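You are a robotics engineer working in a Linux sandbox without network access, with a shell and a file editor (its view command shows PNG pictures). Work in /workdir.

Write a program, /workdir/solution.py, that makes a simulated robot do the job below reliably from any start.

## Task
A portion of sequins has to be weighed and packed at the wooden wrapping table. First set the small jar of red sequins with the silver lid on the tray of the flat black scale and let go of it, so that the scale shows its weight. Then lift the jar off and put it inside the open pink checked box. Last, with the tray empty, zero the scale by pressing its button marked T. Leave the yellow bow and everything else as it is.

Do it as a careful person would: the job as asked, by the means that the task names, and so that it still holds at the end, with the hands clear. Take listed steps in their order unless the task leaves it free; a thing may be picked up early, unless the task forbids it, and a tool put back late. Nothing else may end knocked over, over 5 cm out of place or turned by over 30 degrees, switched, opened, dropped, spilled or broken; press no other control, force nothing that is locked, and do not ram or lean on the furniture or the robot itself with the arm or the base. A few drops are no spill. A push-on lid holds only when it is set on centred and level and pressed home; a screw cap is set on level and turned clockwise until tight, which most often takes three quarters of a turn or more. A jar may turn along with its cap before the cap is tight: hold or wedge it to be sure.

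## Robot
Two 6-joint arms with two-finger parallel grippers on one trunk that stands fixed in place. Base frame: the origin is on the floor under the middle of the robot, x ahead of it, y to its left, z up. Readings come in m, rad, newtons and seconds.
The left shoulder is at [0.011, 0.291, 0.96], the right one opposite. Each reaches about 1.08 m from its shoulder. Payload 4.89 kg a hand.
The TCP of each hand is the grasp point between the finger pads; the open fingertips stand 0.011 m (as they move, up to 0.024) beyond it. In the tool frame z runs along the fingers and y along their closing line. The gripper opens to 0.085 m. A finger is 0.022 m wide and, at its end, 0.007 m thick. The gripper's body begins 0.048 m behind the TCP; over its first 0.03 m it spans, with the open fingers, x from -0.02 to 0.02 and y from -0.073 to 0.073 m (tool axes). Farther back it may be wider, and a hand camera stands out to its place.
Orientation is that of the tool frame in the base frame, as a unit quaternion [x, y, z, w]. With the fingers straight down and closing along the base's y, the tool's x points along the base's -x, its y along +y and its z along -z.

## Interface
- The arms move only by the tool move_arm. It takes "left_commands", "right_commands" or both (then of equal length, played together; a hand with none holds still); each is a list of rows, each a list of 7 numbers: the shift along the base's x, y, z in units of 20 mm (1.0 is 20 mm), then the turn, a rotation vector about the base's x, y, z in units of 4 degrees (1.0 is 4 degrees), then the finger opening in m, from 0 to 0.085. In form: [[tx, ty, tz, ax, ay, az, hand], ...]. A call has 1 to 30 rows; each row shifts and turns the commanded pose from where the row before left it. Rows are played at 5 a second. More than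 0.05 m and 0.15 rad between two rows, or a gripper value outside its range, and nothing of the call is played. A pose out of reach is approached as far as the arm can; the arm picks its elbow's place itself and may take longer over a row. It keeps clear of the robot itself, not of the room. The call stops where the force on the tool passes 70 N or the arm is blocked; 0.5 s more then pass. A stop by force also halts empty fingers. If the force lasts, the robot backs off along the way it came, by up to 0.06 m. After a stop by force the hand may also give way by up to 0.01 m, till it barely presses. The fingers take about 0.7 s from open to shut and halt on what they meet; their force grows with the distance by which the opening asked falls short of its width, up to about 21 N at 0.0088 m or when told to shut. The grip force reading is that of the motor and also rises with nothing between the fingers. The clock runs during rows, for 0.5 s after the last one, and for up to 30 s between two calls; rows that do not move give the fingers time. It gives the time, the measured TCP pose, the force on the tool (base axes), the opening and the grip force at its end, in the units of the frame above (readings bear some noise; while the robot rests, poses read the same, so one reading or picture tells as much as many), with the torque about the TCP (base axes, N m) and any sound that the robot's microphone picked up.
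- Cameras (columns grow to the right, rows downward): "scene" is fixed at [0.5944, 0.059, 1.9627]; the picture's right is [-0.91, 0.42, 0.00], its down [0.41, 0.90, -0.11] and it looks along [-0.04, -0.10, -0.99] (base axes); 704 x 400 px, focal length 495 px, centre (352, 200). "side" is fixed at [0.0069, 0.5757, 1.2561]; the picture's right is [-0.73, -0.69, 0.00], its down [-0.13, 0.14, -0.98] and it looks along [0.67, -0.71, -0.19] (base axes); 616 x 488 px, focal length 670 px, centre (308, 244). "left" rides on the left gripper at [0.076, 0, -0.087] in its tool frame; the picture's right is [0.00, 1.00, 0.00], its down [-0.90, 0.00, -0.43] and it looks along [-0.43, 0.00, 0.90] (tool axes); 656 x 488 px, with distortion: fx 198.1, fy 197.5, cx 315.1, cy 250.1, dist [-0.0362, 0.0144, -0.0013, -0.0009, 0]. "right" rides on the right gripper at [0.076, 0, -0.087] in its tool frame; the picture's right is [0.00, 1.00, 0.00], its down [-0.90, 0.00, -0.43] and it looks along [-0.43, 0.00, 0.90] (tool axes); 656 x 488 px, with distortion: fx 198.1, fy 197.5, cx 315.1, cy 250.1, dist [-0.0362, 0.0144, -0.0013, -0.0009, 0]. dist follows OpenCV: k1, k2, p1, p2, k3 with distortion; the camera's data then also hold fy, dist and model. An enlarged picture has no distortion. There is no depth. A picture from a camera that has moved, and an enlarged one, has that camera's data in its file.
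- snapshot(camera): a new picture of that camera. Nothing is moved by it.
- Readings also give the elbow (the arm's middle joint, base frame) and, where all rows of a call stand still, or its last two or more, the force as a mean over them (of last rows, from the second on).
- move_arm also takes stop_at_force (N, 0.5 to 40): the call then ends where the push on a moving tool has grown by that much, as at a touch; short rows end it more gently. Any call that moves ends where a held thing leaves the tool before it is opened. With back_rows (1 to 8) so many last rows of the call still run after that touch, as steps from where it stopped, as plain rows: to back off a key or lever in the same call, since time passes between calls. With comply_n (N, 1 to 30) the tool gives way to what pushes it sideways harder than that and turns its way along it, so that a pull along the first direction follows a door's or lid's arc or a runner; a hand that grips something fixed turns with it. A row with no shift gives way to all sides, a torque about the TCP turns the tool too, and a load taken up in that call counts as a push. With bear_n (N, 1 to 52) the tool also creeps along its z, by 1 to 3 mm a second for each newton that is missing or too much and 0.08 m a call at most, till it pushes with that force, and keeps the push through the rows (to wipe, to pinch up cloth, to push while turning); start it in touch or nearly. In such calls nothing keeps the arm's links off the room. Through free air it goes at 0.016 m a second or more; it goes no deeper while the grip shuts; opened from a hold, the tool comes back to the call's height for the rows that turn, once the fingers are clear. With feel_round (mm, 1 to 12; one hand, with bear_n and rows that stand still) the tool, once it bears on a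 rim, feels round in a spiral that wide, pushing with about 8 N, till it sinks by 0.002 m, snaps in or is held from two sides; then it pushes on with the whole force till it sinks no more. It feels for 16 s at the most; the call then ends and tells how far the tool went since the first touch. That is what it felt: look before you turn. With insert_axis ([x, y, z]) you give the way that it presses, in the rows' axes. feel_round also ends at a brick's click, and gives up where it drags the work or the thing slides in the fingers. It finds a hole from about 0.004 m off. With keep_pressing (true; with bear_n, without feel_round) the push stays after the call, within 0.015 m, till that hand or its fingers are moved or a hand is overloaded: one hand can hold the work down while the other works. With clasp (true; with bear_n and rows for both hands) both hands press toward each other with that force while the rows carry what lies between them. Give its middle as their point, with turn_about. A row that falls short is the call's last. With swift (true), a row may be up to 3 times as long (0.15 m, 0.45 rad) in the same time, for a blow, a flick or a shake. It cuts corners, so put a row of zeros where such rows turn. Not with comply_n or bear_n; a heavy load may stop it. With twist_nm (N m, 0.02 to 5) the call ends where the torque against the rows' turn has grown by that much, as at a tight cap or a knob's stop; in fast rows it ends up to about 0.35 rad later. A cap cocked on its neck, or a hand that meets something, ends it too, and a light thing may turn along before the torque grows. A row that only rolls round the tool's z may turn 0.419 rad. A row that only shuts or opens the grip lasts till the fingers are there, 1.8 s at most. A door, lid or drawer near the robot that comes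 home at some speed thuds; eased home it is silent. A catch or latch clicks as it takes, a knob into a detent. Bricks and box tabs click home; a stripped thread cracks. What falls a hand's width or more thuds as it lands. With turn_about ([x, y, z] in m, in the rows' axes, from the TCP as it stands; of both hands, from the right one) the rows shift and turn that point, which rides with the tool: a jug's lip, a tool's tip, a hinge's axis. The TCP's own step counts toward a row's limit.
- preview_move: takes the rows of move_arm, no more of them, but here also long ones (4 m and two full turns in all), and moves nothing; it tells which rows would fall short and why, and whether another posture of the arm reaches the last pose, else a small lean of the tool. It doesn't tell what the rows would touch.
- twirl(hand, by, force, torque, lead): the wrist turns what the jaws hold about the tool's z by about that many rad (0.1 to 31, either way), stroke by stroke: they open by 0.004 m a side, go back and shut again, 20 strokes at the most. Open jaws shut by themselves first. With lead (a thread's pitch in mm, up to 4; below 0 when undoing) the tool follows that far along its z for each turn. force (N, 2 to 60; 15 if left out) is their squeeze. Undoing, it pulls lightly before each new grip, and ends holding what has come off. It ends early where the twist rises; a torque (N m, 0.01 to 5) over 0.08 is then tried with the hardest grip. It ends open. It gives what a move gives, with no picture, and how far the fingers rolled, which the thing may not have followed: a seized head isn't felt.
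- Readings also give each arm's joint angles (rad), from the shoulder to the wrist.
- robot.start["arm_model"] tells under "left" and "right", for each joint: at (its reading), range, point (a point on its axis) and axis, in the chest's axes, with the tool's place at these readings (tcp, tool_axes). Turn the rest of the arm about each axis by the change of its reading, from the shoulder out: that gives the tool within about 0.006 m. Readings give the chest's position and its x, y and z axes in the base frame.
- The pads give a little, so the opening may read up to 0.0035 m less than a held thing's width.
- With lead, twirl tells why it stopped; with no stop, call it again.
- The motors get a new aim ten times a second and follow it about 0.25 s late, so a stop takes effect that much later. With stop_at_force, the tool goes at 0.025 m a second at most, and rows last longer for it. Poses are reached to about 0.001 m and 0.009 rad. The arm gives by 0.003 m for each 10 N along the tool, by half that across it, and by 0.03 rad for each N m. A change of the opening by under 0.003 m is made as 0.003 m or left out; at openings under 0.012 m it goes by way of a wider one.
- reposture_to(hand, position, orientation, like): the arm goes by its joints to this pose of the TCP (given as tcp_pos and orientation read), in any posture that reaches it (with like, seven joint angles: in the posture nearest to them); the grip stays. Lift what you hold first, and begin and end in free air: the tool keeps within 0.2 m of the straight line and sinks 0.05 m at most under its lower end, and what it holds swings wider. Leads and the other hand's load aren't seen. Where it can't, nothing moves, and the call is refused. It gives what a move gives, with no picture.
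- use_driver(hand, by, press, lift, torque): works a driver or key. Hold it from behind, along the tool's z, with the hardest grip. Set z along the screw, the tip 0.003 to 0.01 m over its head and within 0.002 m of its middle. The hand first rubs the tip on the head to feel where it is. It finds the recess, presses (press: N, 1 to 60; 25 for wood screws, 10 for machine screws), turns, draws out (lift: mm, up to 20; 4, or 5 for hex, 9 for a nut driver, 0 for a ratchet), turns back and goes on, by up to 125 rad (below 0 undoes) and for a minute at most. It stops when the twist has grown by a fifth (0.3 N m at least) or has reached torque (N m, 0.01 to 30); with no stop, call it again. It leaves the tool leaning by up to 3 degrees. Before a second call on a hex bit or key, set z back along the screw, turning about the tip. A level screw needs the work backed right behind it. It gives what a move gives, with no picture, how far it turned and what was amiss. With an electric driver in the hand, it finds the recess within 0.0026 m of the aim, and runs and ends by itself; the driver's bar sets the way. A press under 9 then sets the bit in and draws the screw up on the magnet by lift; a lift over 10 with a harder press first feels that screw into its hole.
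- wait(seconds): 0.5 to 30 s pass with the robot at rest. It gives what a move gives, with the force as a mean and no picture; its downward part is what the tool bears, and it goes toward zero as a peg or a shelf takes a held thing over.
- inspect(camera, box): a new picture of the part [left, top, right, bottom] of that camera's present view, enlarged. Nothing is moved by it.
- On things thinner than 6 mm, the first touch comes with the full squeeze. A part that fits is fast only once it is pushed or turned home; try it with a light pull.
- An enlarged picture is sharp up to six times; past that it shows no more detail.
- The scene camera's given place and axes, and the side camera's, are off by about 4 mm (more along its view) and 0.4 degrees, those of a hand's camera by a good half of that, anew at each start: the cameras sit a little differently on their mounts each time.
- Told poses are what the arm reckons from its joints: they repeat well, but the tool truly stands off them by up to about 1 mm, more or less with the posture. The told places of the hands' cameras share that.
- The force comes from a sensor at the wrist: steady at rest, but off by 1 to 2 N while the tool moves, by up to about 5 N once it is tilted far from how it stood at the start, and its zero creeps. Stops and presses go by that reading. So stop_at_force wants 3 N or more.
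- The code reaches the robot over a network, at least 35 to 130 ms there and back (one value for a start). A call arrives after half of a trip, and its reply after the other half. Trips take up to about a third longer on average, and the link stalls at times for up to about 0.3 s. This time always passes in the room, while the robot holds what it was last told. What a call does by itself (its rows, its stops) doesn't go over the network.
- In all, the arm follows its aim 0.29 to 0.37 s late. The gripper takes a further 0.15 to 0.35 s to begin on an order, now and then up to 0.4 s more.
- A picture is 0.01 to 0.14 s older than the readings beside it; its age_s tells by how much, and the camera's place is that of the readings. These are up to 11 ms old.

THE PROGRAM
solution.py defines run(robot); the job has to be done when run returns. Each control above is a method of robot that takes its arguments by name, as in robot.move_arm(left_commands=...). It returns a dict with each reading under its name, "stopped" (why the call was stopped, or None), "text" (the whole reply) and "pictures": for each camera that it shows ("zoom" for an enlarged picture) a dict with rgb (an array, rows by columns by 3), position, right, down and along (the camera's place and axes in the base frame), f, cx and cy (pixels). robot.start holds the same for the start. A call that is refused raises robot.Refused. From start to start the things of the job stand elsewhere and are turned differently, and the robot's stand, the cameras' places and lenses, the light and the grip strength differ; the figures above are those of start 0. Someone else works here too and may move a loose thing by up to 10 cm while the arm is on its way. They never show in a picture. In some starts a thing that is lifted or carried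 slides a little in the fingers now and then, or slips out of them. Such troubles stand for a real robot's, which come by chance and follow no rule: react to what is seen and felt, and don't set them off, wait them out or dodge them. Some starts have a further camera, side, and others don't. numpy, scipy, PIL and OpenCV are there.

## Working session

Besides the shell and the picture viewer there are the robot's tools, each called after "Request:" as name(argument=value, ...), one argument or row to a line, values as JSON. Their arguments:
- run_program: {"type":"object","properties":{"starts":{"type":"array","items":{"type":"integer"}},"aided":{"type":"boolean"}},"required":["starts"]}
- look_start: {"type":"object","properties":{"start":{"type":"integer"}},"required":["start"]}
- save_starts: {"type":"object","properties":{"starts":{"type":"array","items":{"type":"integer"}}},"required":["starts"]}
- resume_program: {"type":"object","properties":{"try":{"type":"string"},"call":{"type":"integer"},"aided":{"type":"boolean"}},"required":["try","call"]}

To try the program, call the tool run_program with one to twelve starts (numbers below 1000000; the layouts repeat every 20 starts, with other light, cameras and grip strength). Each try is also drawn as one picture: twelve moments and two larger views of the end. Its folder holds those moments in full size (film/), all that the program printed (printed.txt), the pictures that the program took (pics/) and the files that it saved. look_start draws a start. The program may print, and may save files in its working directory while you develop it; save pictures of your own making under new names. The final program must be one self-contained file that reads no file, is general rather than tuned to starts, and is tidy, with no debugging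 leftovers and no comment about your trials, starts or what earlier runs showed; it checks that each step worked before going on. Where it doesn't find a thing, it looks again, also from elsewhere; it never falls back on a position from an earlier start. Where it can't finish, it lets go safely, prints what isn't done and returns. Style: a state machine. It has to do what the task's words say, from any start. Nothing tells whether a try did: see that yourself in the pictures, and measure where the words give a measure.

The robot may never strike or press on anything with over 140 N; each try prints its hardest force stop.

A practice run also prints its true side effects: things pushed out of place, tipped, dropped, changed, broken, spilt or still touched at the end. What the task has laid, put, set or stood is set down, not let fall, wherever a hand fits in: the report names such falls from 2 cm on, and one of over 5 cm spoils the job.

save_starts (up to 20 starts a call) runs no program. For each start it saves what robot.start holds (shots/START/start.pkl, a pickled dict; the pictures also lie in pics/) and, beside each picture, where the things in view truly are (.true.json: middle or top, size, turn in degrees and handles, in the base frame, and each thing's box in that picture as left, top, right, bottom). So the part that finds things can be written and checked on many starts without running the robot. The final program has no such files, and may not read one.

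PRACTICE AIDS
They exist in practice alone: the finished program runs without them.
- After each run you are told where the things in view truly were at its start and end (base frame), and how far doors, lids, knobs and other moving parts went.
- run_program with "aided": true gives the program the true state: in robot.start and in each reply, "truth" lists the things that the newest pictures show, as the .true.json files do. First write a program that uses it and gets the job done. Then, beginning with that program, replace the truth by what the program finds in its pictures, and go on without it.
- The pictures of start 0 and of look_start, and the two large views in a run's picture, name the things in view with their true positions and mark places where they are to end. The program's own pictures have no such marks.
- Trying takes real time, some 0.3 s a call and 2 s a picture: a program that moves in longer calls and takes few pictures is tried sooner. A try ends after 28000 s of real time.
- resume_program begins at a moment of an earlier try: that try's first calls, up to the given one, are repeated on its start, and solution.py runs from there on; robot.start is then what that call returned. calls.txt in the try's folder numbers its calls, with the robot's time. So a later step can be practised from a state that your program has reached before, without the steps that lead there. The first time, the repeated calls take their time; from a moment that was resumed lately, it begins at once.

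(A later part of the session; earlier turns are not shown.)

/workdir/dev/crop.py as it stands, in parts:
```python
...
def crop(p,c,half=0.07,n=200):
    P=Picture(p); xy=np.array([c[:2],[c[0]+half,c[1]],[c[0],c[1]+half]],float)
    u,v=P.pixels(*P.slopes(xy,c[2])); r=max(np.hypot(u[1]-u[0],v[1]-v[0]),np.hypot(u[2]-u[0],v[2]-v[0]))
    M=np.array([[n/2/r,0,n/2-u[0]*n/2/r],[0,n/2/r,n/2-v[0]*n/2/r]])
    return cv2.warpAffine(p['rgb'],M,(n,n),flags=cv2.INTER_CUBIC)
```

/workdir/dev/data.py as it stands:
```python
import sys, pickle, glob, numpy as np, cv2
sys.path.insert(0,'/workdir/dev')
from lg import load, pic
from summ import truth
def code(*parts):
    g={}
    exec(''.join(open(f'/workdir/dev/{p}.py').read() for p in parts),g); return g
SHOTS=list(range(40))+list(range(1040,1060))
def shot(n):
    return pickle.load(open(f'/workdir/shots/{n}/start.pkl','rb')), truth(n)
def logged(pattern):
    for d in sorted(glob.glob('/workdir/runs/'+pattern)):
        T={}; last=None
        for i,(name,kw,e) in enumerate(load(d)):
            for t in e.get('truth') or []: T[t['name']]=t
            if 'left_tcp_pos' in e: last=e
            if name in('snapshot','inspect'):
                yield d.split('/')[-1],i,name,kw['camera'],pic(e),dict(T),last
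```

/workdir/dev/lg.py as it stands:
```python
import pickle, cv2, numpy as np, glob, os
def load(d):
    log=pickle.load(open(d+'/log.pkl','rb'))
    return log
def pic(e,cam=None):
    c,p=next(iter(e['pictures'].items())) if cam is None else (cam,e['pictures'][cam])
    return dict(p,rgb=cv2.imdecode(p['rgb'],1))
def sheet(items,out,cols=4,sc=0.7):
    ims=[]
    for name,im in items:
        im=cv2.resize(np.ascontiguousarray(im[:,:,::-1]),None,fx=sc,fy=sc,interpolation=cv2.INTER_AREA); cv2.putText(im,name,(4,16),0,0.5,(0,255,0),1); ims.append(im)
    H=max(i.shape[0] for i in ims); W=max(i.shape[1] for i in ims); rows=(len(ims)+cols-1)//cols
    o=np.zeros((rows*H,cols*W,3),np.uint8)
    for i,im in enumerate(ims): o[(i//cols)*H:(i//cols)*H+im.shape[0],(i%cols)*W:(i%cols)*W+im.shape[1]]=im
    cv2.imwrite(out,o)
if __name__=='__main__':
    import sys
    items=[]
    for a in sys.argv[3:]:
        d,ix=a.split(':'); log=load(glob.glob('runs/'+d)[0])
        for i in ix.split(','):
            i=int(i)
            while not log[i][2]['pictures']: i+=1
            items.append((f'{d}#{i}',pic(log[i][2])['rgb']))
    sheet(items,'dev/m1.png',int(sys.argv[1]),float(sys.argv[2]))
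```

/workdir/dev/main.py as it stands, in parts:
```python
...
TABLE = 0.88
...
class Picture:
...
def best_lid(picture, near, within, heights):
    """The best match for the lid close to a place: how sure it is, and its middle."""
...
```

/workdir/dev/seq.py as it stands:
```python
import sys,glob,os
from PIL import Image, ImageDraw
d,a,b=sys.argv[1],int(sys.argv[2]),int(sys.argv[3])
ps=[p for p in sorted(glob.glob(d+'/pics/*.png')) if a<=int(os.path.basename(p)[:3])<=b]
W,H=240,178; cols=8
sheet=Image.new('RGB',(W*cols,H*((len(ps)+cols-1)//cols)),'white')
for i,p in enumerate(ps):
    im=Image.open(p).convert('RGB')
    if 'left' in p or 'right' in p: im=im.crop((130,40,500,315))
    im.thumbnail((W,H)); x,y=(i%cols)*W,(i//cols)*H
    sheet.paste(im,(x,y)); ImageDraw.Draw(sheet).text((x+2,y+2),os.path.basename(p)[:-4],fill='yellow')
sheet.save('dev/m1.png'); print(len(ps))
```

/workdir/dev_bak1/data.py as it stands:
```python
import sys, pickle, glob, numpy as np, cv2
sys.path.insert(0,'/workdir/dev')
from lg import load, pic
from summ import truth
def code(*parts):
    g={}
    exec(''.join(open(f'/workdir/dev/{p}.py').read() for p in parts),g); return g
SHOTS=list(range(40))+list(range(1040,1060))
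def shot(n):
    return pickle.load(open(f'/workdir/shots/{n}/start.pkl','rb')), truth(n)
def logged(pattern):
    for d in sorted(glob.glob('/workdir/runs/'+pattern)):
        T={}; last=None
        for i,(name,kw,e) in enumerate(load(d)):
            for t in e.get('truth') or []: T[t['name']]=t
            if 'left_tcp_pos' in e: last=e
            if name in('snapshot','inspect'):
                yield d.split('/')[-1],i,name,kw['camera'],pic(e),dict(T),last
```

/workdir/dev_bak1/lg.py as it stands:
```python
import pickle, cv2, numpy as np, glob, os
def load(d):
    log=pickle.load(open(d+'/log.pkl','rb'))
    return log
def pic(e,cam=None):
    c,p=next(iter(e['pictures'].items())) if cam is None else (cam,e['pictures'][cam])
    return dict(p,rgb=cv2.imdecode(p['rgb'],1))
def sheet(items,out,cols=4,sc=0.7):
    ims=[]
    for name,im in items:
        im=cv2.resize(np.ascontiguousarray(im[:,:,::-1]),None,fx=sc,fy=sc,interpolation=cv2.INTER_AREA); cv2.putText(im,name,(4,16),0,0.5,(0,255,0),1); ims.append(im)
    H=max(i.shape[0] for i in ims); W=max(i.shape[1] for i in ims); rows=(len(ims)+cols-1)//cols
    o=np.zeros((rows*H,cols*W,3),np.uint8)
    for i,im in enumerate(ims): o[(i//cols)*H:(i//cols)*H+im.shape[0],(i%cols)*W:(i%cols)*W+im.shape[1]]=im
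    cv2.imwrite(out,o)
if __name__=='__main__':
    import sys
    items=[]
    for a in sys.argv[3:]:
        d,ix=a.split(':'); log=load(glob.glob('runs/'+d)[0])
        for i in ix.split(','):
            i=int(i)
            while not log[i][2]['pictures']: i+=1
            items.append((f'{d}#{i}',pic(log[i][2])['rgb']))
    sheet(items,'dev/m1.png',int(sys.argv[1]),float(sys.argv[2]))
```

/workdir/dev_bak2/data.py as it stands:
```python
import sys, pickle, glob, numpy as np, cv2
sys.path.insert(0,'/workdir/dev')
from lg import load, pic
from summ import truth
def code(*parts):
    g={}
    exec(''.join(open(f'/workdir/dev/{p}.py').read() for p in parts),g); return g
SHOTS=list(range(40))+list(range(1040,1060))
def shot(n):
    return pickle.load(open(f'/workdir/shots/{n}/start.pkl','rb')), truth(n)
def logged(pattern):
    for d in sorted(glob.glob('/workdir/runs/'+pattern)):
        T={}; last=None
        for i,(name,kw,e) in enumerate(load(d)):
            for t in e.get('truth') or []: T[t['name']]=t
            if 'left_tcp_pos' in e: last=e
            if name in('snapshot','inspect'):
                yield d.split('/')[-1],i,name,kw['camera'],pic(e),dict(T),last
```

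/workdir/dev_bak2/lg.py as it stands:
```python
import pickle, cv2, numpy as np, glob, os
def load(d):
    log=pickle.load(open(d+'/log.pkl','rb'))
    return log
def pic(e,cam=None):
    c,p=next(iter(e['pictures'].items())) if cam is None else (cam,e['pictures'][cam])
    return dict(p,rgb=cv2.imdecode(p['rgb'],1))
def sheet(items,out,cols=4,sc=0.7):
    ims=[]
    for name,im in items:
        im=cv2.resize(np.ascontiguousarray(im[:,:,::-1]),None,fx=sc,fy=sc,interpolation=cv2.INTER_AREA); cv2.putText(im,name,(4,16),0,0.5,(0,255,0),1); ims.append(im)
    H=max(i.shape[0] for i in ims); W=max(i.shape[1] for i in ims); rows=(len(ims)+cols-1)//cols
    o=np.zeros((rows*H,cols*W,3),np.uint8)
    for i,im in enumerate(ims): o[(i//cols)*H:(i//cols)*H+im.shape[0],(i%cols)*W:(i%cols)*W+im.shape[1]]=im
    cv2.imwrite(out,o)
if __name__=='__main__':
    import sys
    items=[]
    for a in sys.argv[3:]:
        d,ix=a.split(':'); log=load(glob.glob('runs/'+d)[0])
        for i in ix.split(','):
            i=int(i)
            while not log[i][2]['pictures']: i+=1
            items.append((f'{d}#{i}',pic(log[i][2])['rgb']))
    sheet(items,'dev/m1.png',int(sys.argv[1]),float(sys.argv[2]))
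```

View /workdir/dev/m1.png

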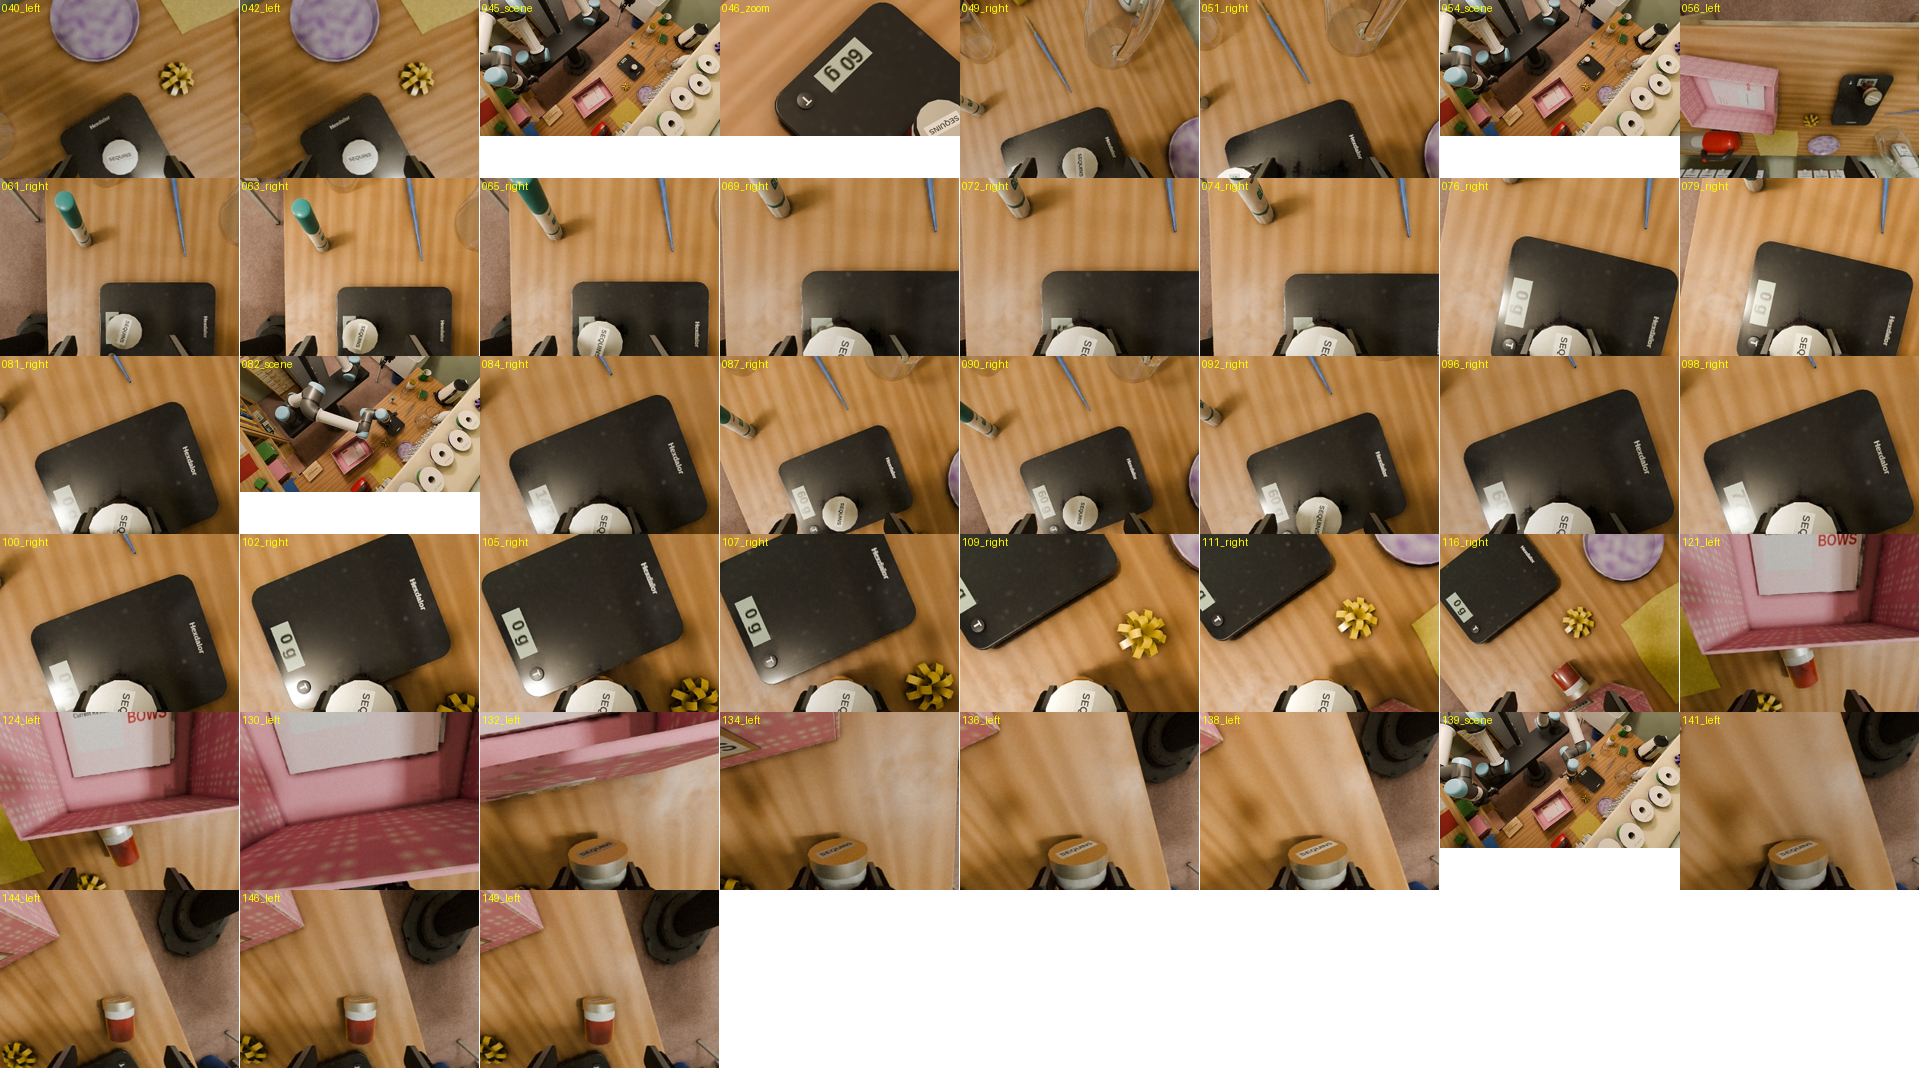

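```bash
cd /workdir; cat > dev/slides.py <<'E'
import sys,glob,os,json
sys.path.insert(0,'/workdir/dev')
from data import *
from PIL import Image
from multiprocessing import Pool
globals().update(code('p0','p1'))
def one(d):
    out=[]
    for p in sorted(glob.glob(d+'/pics/*_left.png')+glob.glob(d+'/pics/*_right.png')):
        D=json.load(open(p[:-3]+'json')); D={k:(np.array(v) if isinstance(v,list) else v) for k,v in D.items()}
        D['rgb']=np.array(Image.open(p).convert('RGB'))
        x=-0.9035*D['down']-0.4286*D['along']; z=-0.4286*D['down']+0.9035*D['along']
        tcp=D['position']-0.076*x+0.087*z
        if tcp[2]>1.13: continue
        sure,lid=best_lid(Picture(D,True),tcp,0.009,tcp[2]+0.027+np.arange(-0.052,0.011,0.002))
        out.append(f"{os.path.basename(p)[:3]}{os.path.basename(p)[4]}:z{1000*(tcp[2]-TABLE):.0f}/"+(f"{1000*(tcp[2]+0.027-lid[2]):.0f}" if sure>0.4 else '-'))
    return d[-3:]+' '+' '.join(out)
if __name__=='__main__':
    cv2.setNumThreads(1)
    for r in Pool(6).map(one,sorted(glob.glob(sys.argv[1]+'*'))): print(r)
E
python3 dev/slides.py runs/017_
```

```text
210 012l:z126/- 014l:z87/48 018l:z37/-2 020l:z37/-2 022l:z48/0 025l:z49/0 027l:z49/0 029l:z49/-2 032l:z67/-2 034l:z67/-2 036l:z67/-2 038l:z67/-2 041l:z55/-2 045l:z145/- 047l:z145/- 051l:z145/- 053l:z104/44 057l:z54/-4 059l:z54/-2 061l:z66/0 064l:z67/0 066l:z73/0 068l:z73/-2 070l:z67/-2 073l:z66/2 075l:z67/4 077l:z75/4 079l:z75/-2 082l:z49/-2 084l:z49/-2 086l:z53/-2 089l:z93/-2 091l:z142/-2 094l:z196/-2 097l:z196/-2 102l:z47/-4 106l:z138/- 111l:z134/- 114l:z104/- 121l:z123/-
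211 012l:z126/- 015l:z87/52 018l:z37/0 021l:z37/2 023l:z48/2 025l:z48/2 027l:z49/0 030l:z68/2 032l:z67/2 034l:z67/2 036l:z66/0 039l:z67/2 042l:z55/2 046l:z144/- 048l:z144/- 052l:z145/- 054l:z105/52 058l:z55/0 060l:z55/2 062l:z67/2 065l:z67/2 067l:z66/2 069l:z67/2 071l:z67/2 074l:z67/2 076l:z67/2 078l:z197/2 081l:z197/2 086l:z48/2 090l:z138/- 094l:z133/- 097l:z105/- 104l:z123/-
212 013l:z127/- 016l:z127/- 019l:z87/50 022l:z37/2 025l:z38/4 027l:z48/2 029l:z50/2 031l:z67/4 034l:z67/4 036l:z67/2 038l:z66/4 041l:z56/2 045l:z145/- 047l:z145/- 051l:z145/- 053l:z105/50 057l:z55/2 059l:z55/2 061l:z66/2 064l:z68/2 066l:z67/2 068l:z67/2 071l:z67/2 073l:z66/2 075l:z197/2 078l:z197/4 083l:z48/4 087l:z138/- 091l:z134/- 094l:z104/- 101l:z123/-
213 013l:z128/- 015l:z127/- 017l:z87/50 021l:z37/0 024l:z37/2 026l:z49/2 028l:z49/2 031l:z67/2 033l:z67/2 035l:z67/2 037l:z67/2 040l:z55/2 044l:z145/- 046l:z145/- 052r:z145/- 054r:z106/44 058r:z55/-6 060r:z55/-4 062r:z67/-4 065r:z68/-6 067r:z67/-6 069r:z67/-6 071r:z68/-6 074r:z67/-4 076r:z67/-6 078r:z87/-6 081r:z115/-6 084r:z198/-4 087r:z197/-4 092r:z48/-4 096r:z139/- 101l:z134/- 104l:z104/- 111l:z124/-
214 012l:z127/- 015l:z87/46 018l:z37/-2 021l:z37/-2 023l:z48/-2 025l:z49/-2 027l:z49/-2 030l:z50/-2 032l:z67/-2 034l:z67/-2 036l:z67/-2 039l:z68/-2 041l:z67/-2 044l:z55/-2 048l:z145/- 050l:z145/- 056r:z146/- 058r:z105/48 062r:z55/-2 064r:z55/-2 066r:z67/0 069r:z68/-2 071r:z68/-2 073r:z67/-2 075r:z67/-2 078r:z68/-2 080r:z82/-2 082r:z129/-2 085r:z198/0 088r:z197/0 093r:z49/0 097r:z138/- 102l:z134/- 106l:z104/- 113l:z123/-
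215 013l:z126/- 021l:z127/- 023l:z88/48 027l:z38/- 030l:z38/- 032l:z197/-2 035l:z67/-2 037l:z66/-2 040l:z67/-2 042l:z67/-2 044l:z67/-2 047l:z66/-2 049l:z67/-2 052l:z56/-2 056l:z145/- 058l:z144/- 064l:z145/- 067l:z105/48 070l:z55/-2 073l:z55/-2 075l:z66/-2 077l:z67/-2 080l:z67/-2 082l:z67/-2 084l:z66/-2 087l:z67/-2 089l:z197/-4 092l:z196/-2 097l:z48/-2 100l:z138/- 104l:z134/- 107l:z104/- 114l:z123/-
216 013l:z126/- 019r:z127/- 021r:z87/46 025r:z38/-2 028r:z38/-2 030r:z50/-2 032r:z49/-2 035r:z49/-2 037r:z68/-2 039r:z67/-2 041r:z68/-2 044r:z67/-2 046r:z67/-2 049r:z56/-2 053r:z145/- 055r:z145/- 062r:z146/- 064r:z145/- 066r:z145/- 069r:z106/46 072r:z56/-2 075r:z56/-2 077r:z67/-2 079r:z67/-2 082r:z68/-2 084r:z68/-2 086r:z67/-2 088r:z68/-2 091r:z67/-2 093r:z98/-2 095r:z150/-2 098r:z197/-2 101r:z197/0 106r:z49/-2 109r:z139/- 114l:z134/- 117l:z105/- 124l:z123/-
217 013l:z126/- 015l:z87/52 019l:z36/4 021l:z37/4 023l:z49/4 026l:z51/4 028l:z67/4 030l:z67/4 032l:z66/4 035l:z66/4 038l:z55/4 042l:z145/- 044l:z145/- 050r:z145/- 052r:z105/50 056r:z56/2 058r:z56/2 060r:z67/14 063r:z67/14 066r:z146/- 069r:z145/- 071r:z106/50 075r:z55/0 077r:z55/0 079r:z68/0 082r:z68/2 084r:z67/2 086r:z68/0 088r:z79/2 091r:z115/2 094r:z198/- 097r:z197/- 101r:z79/- 103r:z197/- 107r:z79/- 110r:z138/- 114r:z135/- 117r:z105/- 124r:z124/-
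218 012l:z127/- 016l:z127/- 018l:z87/44 022l:z38/-4 025l:z38/-2 027l:z48/-2 029l:z49/-2 032l:z49/-2 034l:z67/-2 036l:z67/-2 038l:z67/-2 041l:z68/-2 044l:z56/-2 048l:z145/- 050l:z145/- 056r:z145/- 058r:z106/50 062r:z55/0 064r:z55/2 066r:z68/2 069r:z67/0 071r:z68/0 073r:z68/0 075r:z68/0 078r:z96/0 080r:z127/0 083r:z197/0 086r:z198/2 091r:z48/0 095r:z138/- 100l:z134/- 103l:z104/- 110l:z123/-
219 013l:z127/- 017l:z127/- 019l:z87/48 023l:z37/-2 026l:z37/-2 028l:z49/-2 030l:z48/-2 032l:z49/-2 035l:z67/-2 037l:z67/-2 039l:z67/-2 041l:z67/-2 044l:z55/-2 048l:z145/- 050l:z145/- 056l:z144/- 059l:z104/48 062l:z56/0 065l:z56/0 067l:z66/0 069l:z67/0 072l:z67/0 074l:z67/0 076l:z67/-2 078l:z69/0 081l:z126/2 084l:z197/0 087l:z196/0 092l:z49/0 096l:z138/- 100l:z135/- 103l:z103/- 110l:z123/-
222 012l:z126/- 015l:z87/50 018l:z37/2 021l:z38/2 023l:z49/2 025l:z67/2 027l:z67/2 030l:z67/2 032l:z67/2 034l:z66/2 036l:z67/2 040l:z55/2 044l:z145/- 046l:z145/- 050l:z144/- 052l:z105/50 056l:z54/0 058l:z55/0 060l:z67/0 063l:z66/0 065l:z67/0 067l:z67/0 069l:z67/0 072l:z67/- 074l:z67/- 076l:z196/- 081l:z197/- 085l:z126/- 088l:z86/50 091l:z37/2 094l:z38/2 096l:z49/2 098l:z197/2 101l:z197/2 106l:z49/2 109l:z137/- 113l:z134/- 116l:z104/- 123l:z123/-
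228 013l:z127/- 015l:z87/48 019l:z36/0 021l:z36/0 023l:z48/0 026l:z67/0 028l:z67/0 030l:z67/0 032l:z67/0 036l:z55/0 040l:z145/- 042l:z145/- 046l:z145/- 048l:z104/46 052l:z55/0 054l:z55/-2 056l:z66/-4 059l:z67/0 061l:z67/0 063l:z66/0 066l:z67/0 068l:z67/0 070l:z98/0 073l:z196/0 076l:z197/0 081l:z48/0 085l:z137/- 090l:z134/- 093l:z103/- 101l:z123/-
```

```bash
cd /workdir; python3 dev/seq.py runs/017_start222 63 110; cp dev/m1.png dev/m2.png; python3 dev/seq.py runs/017_start217 56 112
```

```text
20
25
```

View /workdir/dev/m2.png

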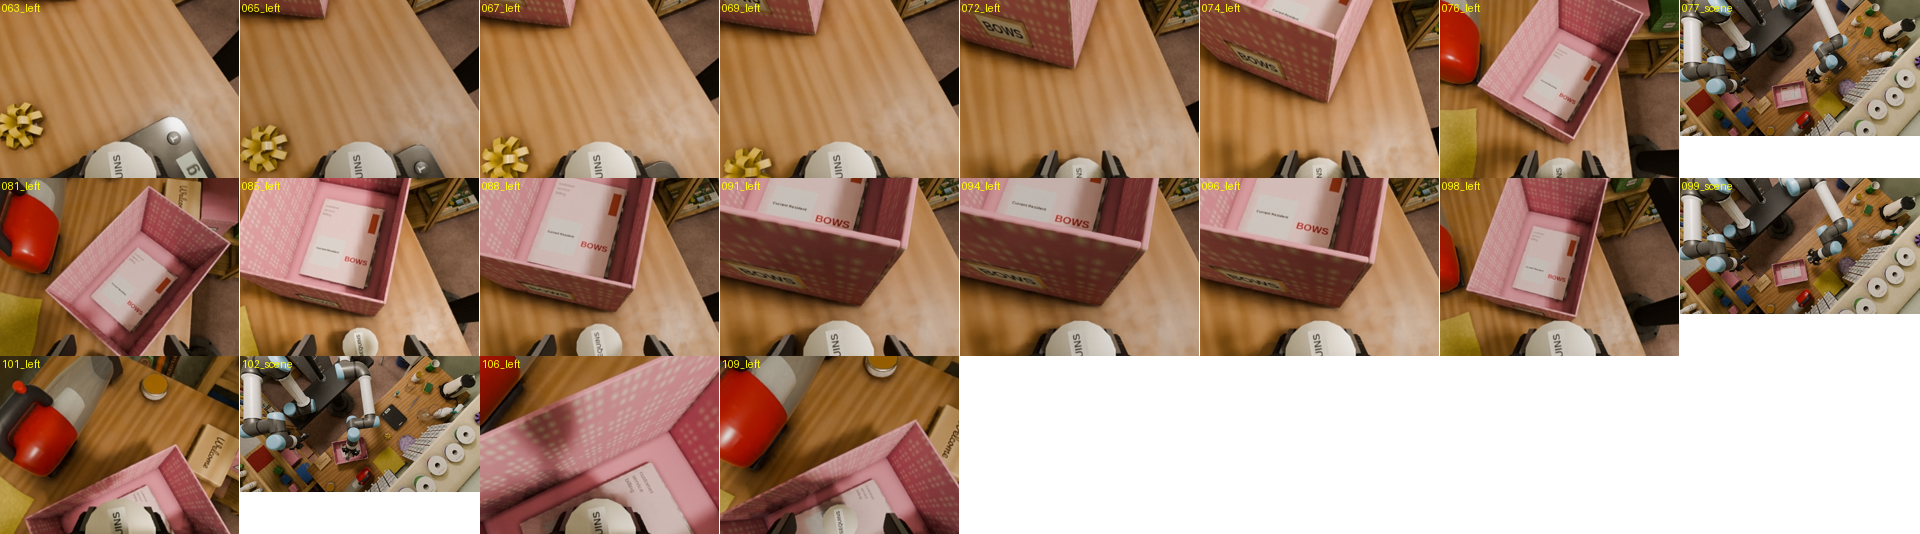

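View /workdir/dev/m1.png

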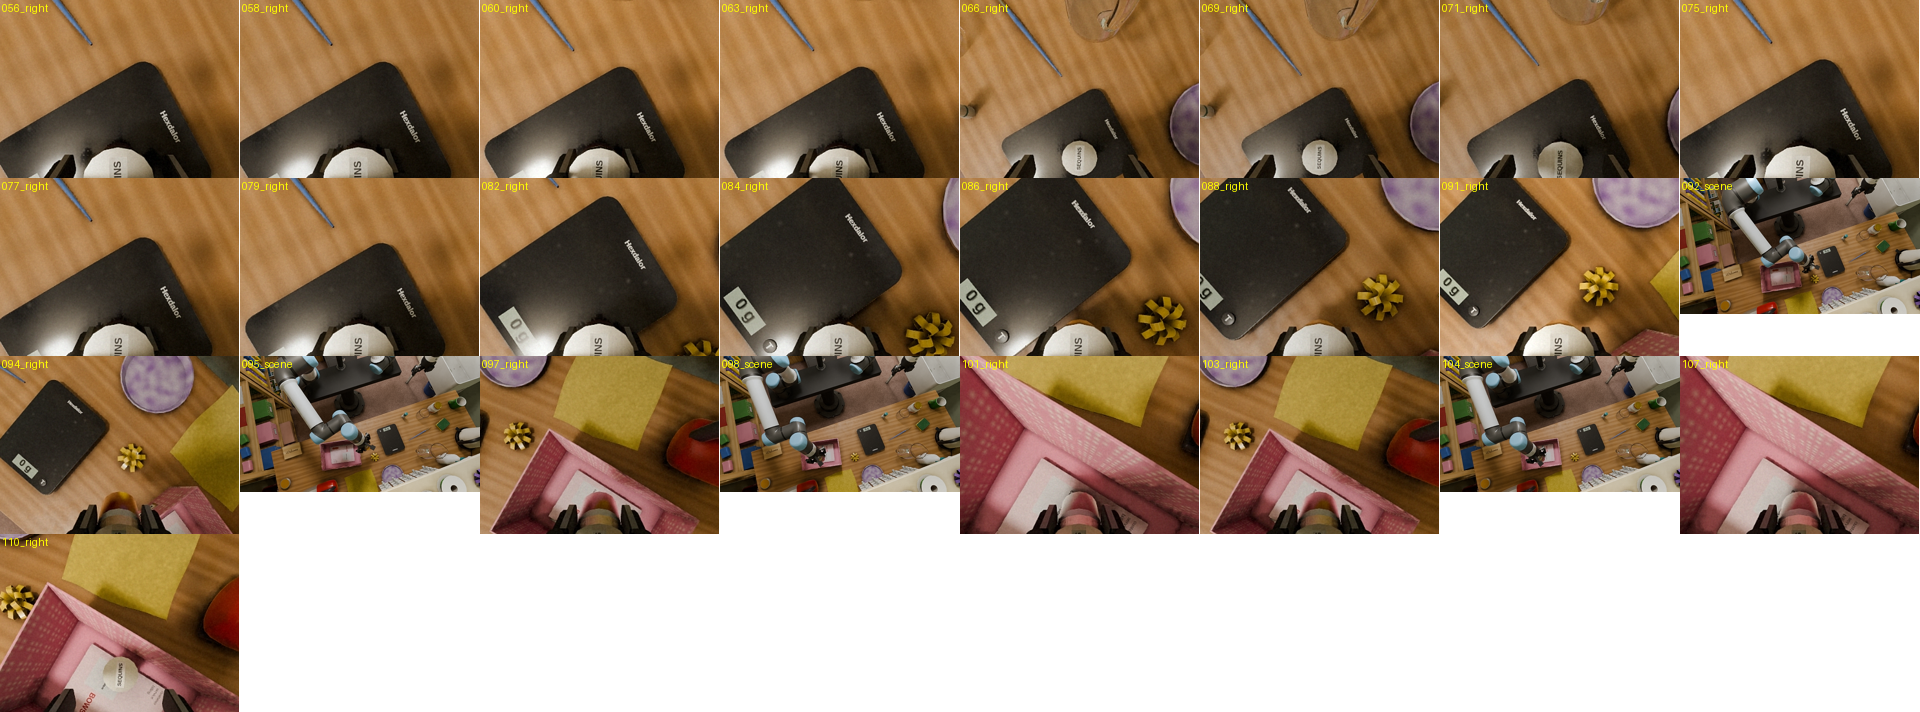

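```bash
cd /workdir; cat > dev/t18.py <<'E'
import sys,glob,os,json
sys.path.insert(0,'/workdir/dev')
from data import *
from PIL import Image, ImageDraw
globals().update(code('p0','p1'))
np.set_printoptions(precision=3,suppress=True,linewidth=200)
def loadp(p):
    D=json.load(open(p[:-3]+'json')); D={k:(np.array(v) if isinstance(v,list) else v) for k,v in D.items()}
    D['rgb']=np.array(Image.open(p).convert('RGB'))
    x=-0.9035*D['down']-0.4286*D['along']; z=-0.4286*D['down']+0.9035*D['along']
    return Picture(D,True), D['position']-0.076*x+0.087*z, z
if __name__=='__main__':
  L=['222/069_left','222/072_left','222/074_left','222/076_left','217/091_right','217/094_right','217/097_right','217/107_right','215/027_left','215/030_left','215/032_left','222/081_left']
  S=Image.new('RGB',(4*480,3*420))
  for i,l in enumerate(L):
    p='runs/017_start'+l.replace('/','/pics/')+'.png'
    P,tcp,z=loadp(p)
    for w in (0.009,0.025):
        sure,lid=best_lid(P,tcp,w,tcp[2]+0.027+np.arange(-0.052,0.011,0.002))
        print(l,w,round(sure,2),1000*(lid-tcp-[0,0,0.027]),np.degrees(np.arccos(-z[2])).round())
    im=Image.open(p).convert('RGB').crop((235,230,395,370)).resize((480,420),Image.BICUBIC)
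    ImageDraw.Draw(im).text((2,2),l,fill='yellow'); S.paste(im,(i%4*480,i//4*420))
  S.save('dev/m1.png')
E
python3 dev/t18.py; sed -n 60,76p runs/017_start222/calls.txt
```

```text
222/069_left 0.009 0.96 [-1.  0.  0.] 33.0
222/069_left 0.025 0.96 [-1.  0.  0.] 33.0
222/072_left 0.009 0.37 [  2.   8. -48.] 34.0
222/072_left 0.025 0.84 [  3.  11. -32.] 34.0
222/074_left 0.009 0.33 [  2.   8. -50.] 34.0
222/074_left 0.025 0.75 [  2.  12. -34.] 34.0
222/076_left 0.009 0.37 [  0.   9. -26.] 34.0
222/076_left 0.025 0.75 [  0.  11. -30.] 34.0
217/091_right 0.009 0.91 [ 0.  1. -2.] 24.0
217/091_right 0.025 0.91 [ 0.  1. -2.] 24.0
217/094_right 0.009 0.27 [ -6.  -4. -26.] 23.0
217/094_right 0.025 0.27 [ -6.  -4. -26.] 23.0
217/097_right 0.009 0.39 [ -7.  -2. -26.] 24.0
217/097_right 0.025 0.39 [ -7.  -2. -26.] 24.0
217/107_right 0.009 0.26 [ -7.  -2. -26.] 24.0
217/107_right 0.025 0.46 [-12.  -4. -30.] 24.0
215/027_left 0.009 0.15 [1. 2. 0.] 12.0
215/027_left 0.025 0.09 [ 14. -24.  -2.] 12.0
215/030_left 0.009 0.11 [1. 1. 0.] 12.0
215/030_left 0.025 0.12 [ 2. 19.  2.] 12.0
215/032_left 0.009 0.69 [ 0. -1.  2.] 12.0
215/032_left 0.025 0.69 [ 0. -1.  2.] 12.0
222/081_left 0.009 0.11 [-1.  8. -4.] 34.0
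222/081_left 0.025 0.13 [ 17.  21. -30.] 34.0
60 72.4 s move_arm
61 72.5 s snapshot
62 74.4 s move_arm
63 74.5 s snapshot
64 77.2 s move_arm
65 77.3 s snapshot
66 77.6 s snapshot
67 79.3 s move_arm
68 81.6 s move_arm
69 82.5 s move_arm
70 82.6 s snapshot
71 85.3 s move_arm
72 86.5 s move_arm
73 86.6 s snapshot
74 89.5 s move_arm
75 89.6 s snapshot
76 90.9 s move_arm
```

View /workdir/dev/m1.png

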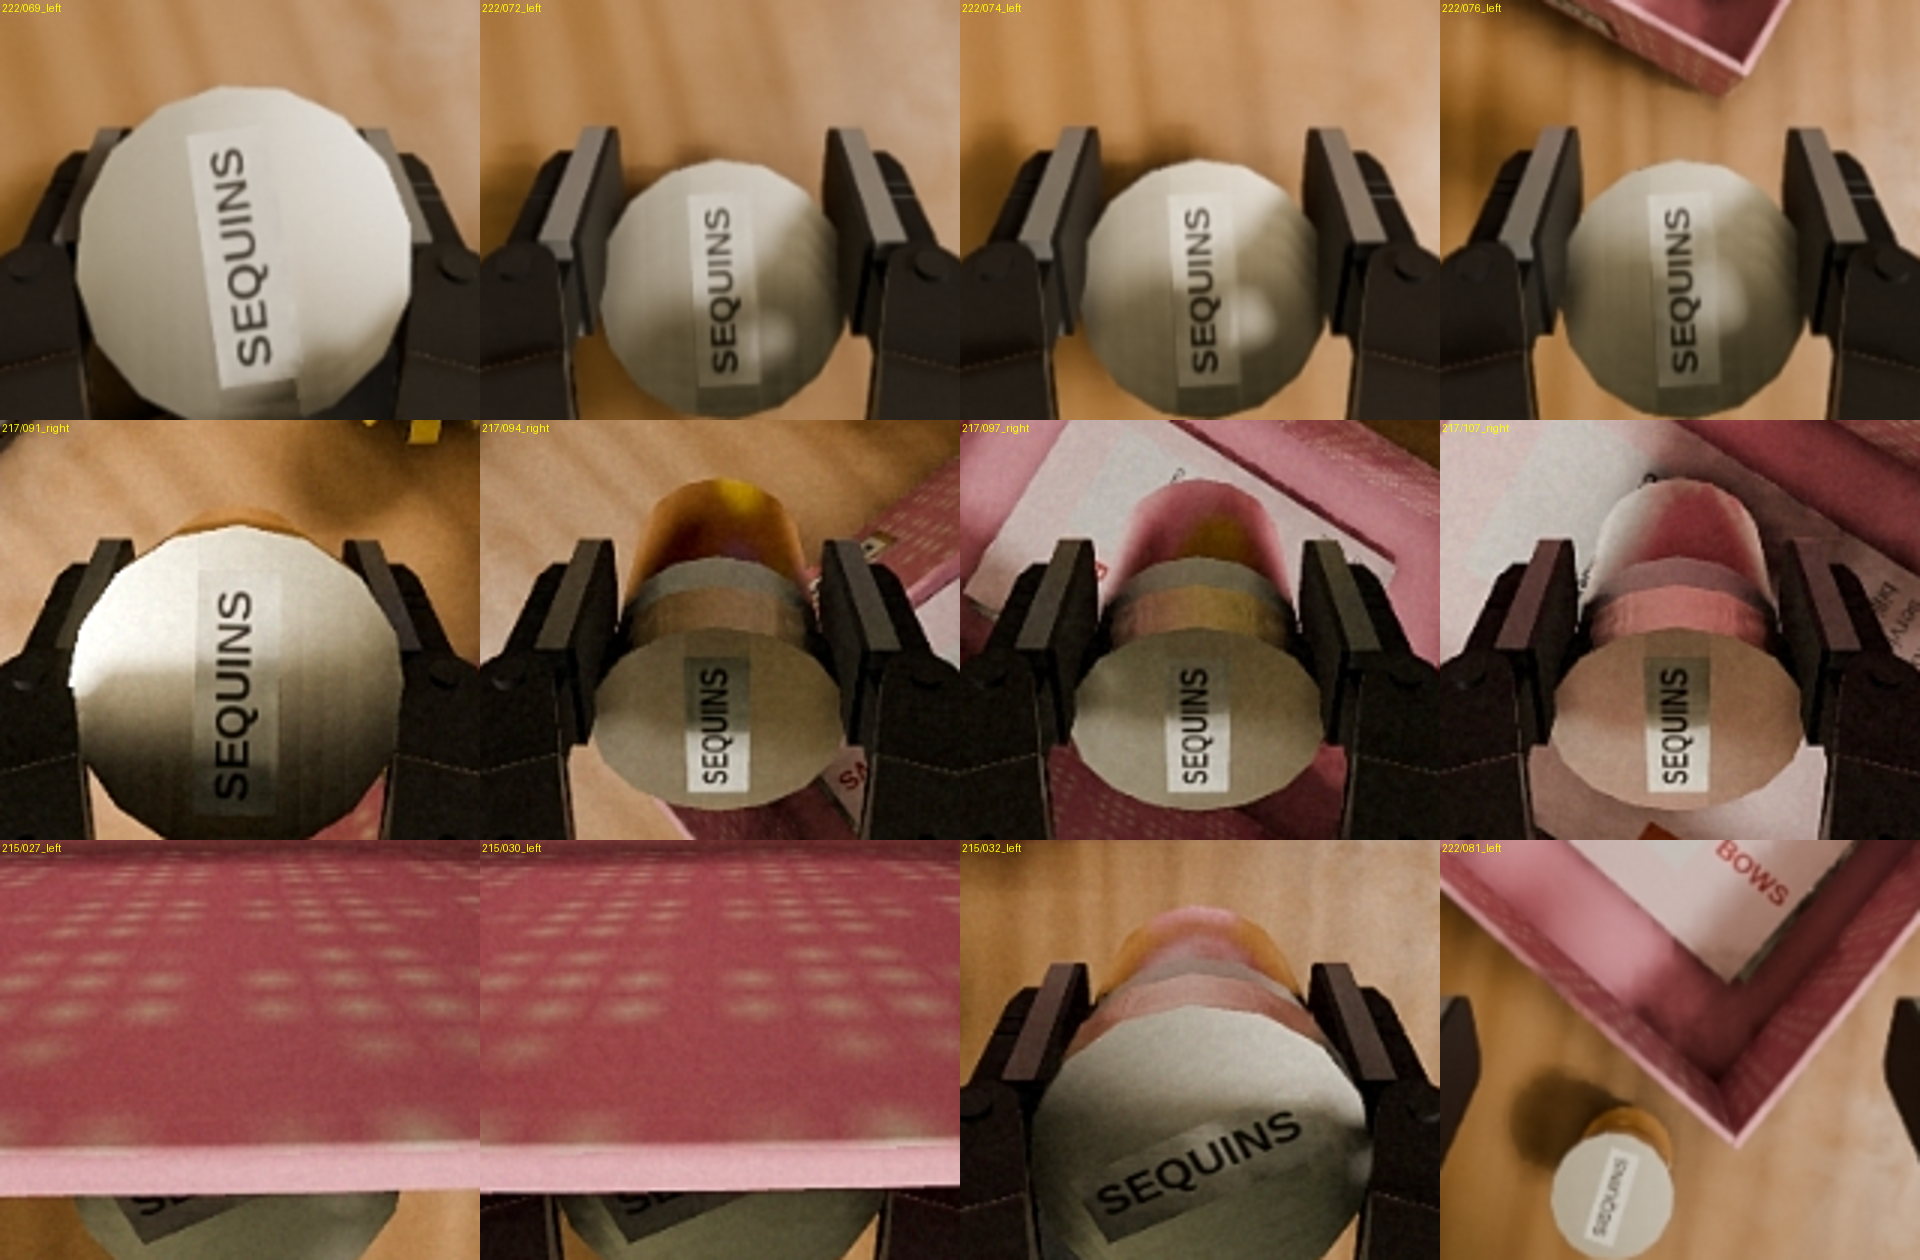

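```bash
cd /workdir; cat dev/lg.py | head -50; ls runs | sed 's/_start.*//' | uniq -c; ls runs/*/log.pkl | wc -l; cat dev/wrap.py | head -80; nproc
```

```text
import pickle, cv2, numpy as np, glob, os
def load(d):
    log=pickle.load(open(d+'/log.pkl','rb'))
    return log
def pic(e,cam=None):
    c,p=next(iter(e['pictures'].items())) if cam is None else (cam,e['pictures'][cam])
    return dict(p,rgb=cv2.imdecode(p['rgb'],1))
def sheet(items,out,cols=4,sc=0.7):
    ims=[]
    for name,im in items:
        im=cv2.resize(np.ascontiguousarray(im[:,:,::-1]),None,fx=sc,fy=sc,interpolation=cv2.INTER_AREA); cv2.putText(im,name,(4,16),0,0.5,(0,255,0),1); ims.append(im)
    H=max(i.shape[0] for i in ims); W=max(i.shape[1] for i in ims); rows=(len(ims)+cols-1)//cols
    o=np.zeros((rows*H,cols*W,3),np.uint8)
    for i,im in enumerate(ims): o[(i//cols)*H:(i//cols)*H+im.shape[0],(i%cols)*W:(i%cols)*W+im.shape[1]]=im
    cv2.imwrite(out,o)
if __name__=='__main__':
    import sys
    items=[]
    for a in sys.argv[3:]:
        d,ix=a.split(':'); log=load(glob.glob('runs/'+d)[0])
        for i in ix.split(','):
            i=int(i)
            while not log[i][2]['pictures']: i+=1
            items.append((f'{d}#{i}',pic(log[i][2])['rgb']))
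    sheet(items,'dev/m1.png',int(sys.argv[1]),float(sys.argv[2]))
      1 002
      1 003
      6 006
      3 007
     12 008
      6 009
      6 010
     12 011
      6 012
      3 013
      3 014
     10 015
      1 016
     12 017
59


# ---- development wrapper ----
import pickle as _pickle, traceback as _tb, time as _time
_plain_run = run
_trace = []
def _say(*a): _trace.append(' '.join(str(x) for x in a))
np.set_printoptions(precision=3, suppress=True, linewidth=200)
class _Proxy:
    def __init__(self, robot):
        self._r = robot; self.start = robot.start; self.Refused = robot.Refused
        self.log = []; self.truth = {}; self._note('start', {}, robot.start)
    def _note(self, name, kw, r):
        e = {k: v for k, v in r.items() if k != 'pictures'}
        e['pictures'] = {c: dict(p, rgb=cv2.imencode('.png', p['rgb'])[1]) for c, p in r.get('pictures', {}).items()}
        for t in r.get('truth') or []:
            if t['name'] in ('sequin jar', 'bow box', 'postal scale tare button'):
                old = self.truth.get(t['name']); self.truth[t['name']] = t
                if old and t['name'] != 'sequin jar' and np.linalg.norm(np.subtract(old['centre'], t['centre'])) > 0.004:
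                    _say('   ## moved', t['name'], old['centre'], t['centre'])
        self.log.append((name, kw, e))
        if name in ('move_arm', 'wait'):
            h = 'right' if 'right_commands' in kw else 'left'
            j = self.truth.get('sequin jar', {})
            _say('   #%d %s t=%.1f %s n=%d p=%s op=%s F=%s %s %s %s' % (len(self.log) - 1, name[:4], r['time'], h[0], len(kw.get(h + '_commands', [])), r[h + '_tcp_pos'], r[h + '_opening'], r[h + '_ft_force'], (j.get('centre'), j.get('tilt')) if j else '', r.get('heard', ''), (r['stopped'] or '')[:90]))
    def __getattr__(self, name):
        def call(**kw):
            r = getattr(self._r, name)(**kw); self._note(name, kw, r); return r
        return call
def _spy(name, show):
    f = globals()[name]
    def g(*a, **k):
        r = f(*a, **k); t = show(r, a)
        if t: _say('      ', name, t)
        return r
    globals()[name] = g
_spy('standing_jar', lambda r, a: '%.2f %s' % (r[0], r[1].xy))
_spy('lying_jar', lambda r, a: '%.2f %s %.0f' % (r[0], r[1].xy, np.degrees(r[1].heading)))
_spy('best_lid', lambda r, a: a[2] != 0.008 and '%.2f %s' % r)
_spy('bare_share', lambda r, a: r > 0.07 and '%s %.2f hand=%s' % (a[0].name, r, a[1].on_hand))
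_spy('refine_block', lambda r, a: '%s %.3f %.3f %.1f' % (a[0].name, r.x, r.y, np.degrees(r.yaw)))
_spy('shows_weight', lambda r, a: str(r))
_spy('find_button', lambda r, a: str(r))
_spy('route', lambda r, a: 'to %s zmax %.3f n=%d strain %.1f' % (r[-1], r[:, 2].max(), len(r), a[0].strain(r).max()))
_states = []
def _state(name):
    f = getattr(Job, name)
    def g(self):
        _say('==', name, 'jar', self.jar, 'slide %.3f' % self.slide, self.plan if name == 'approach' else '')
        _states.append(name[:3] + ('*' if name == 'carry' and self.slide else '') + ('L' if name == 'approach' and self.jar.heading is not None else ''))
        return f(self)
    g.__name__ = name; setattr(Job, name, g)
for _n in 'survey search decide peer approach grasp carry set_down withdraw weigh tare finish'.split(): _state(_n)
def run(robot):
    p = _Proxy(robot)
    try:
        _plain_run(p)
    except Exception:
        _say(_tb.format_exc()); print(_tb.format_exc()[-600:])
    finally:
        print(' '.join(s for s in _states if s != 'dec'))
        open('trace.txt', 'w').write('\n'.join(_trace) + '\n')
        _pickle.dump(p.log, open('log.pkl', 'wb'))
2
```

```bash
cd /workdir; cat > dev/t19.py <<'E'
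import sys,glob,os,json
sys.path.insert(0,'/workdir/dev')
from data import *
from scipy.spatial.transform import Rotation
np.set_printoptions(precision=0,suppress=True,linewidth=200)
out=[]
for d in sorted(glob.glob('/workdir/runs/0*/log.pkl')):
    d=d[:-8]; last=None; grip=0; lines=[]; prev=None
    for i,(name,kw,e) in enumerate(load(d)):
        if 'left_tcp_pos' in e and name!='snapshot':
            last=e
        if name=='snapshot' and kw['camera'] in('left','right') and last:
            h=kw['camera']; op=last[h+'_opening']
            if not 0.04<op<0.056: grip+=1; prev=None; continue
            T={t['name']:t for t in e.get('truth') or []}.get('sequin jar')
            R=Rotation.from_quat(last[h+'_orientation']).as_matrix(); tcp=np.array(last[h+'_tcp_pos'])
            yaw=np.arctan2(-R[0,1],R[1,1]); lean=np.arctan2(R[2,0],-R[2,2])
            rec=dict(run=d.split('/')[-1],i=i,grip=grip,pose=np.array([*tcp,yaw,lean]),pic=e['pictures'][h],T=T,op=op)
            out.append(rec)
            if T:
                o=np.array(T['centre'])-tcp; f=np.array([o[0]*np.cos(yaw)+o[1]*np.sin(yaw),o[2]])*1000
                if prev is None or np.abs(f-prev).max()>4: lines.append(f"#{i}{'*' if prev is not None else ''} lean{np.degrees(lean):.0f} {f} t{T.get('tilt')}")
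                prev=f
    if any('*' in l for l in lines): print(d.split('/')[-1],' | '.join(lines))
pickle.dump(out,open('dev/held.pkl','wb')); print(len(out), [r['T'] for r in out if r['T']][0])
E
python3 dev/t19.py | cut -c1-330
```

```text
Traceback (most recent call last):
  File "/workdir/dev/t19.py", line 9, in <module>
    for i,(name,kw,e) in enumerate(load(d)):
          ^^^^^^^^^^^
ValueError: not enough values to unpack (expected 3, got 2)
```

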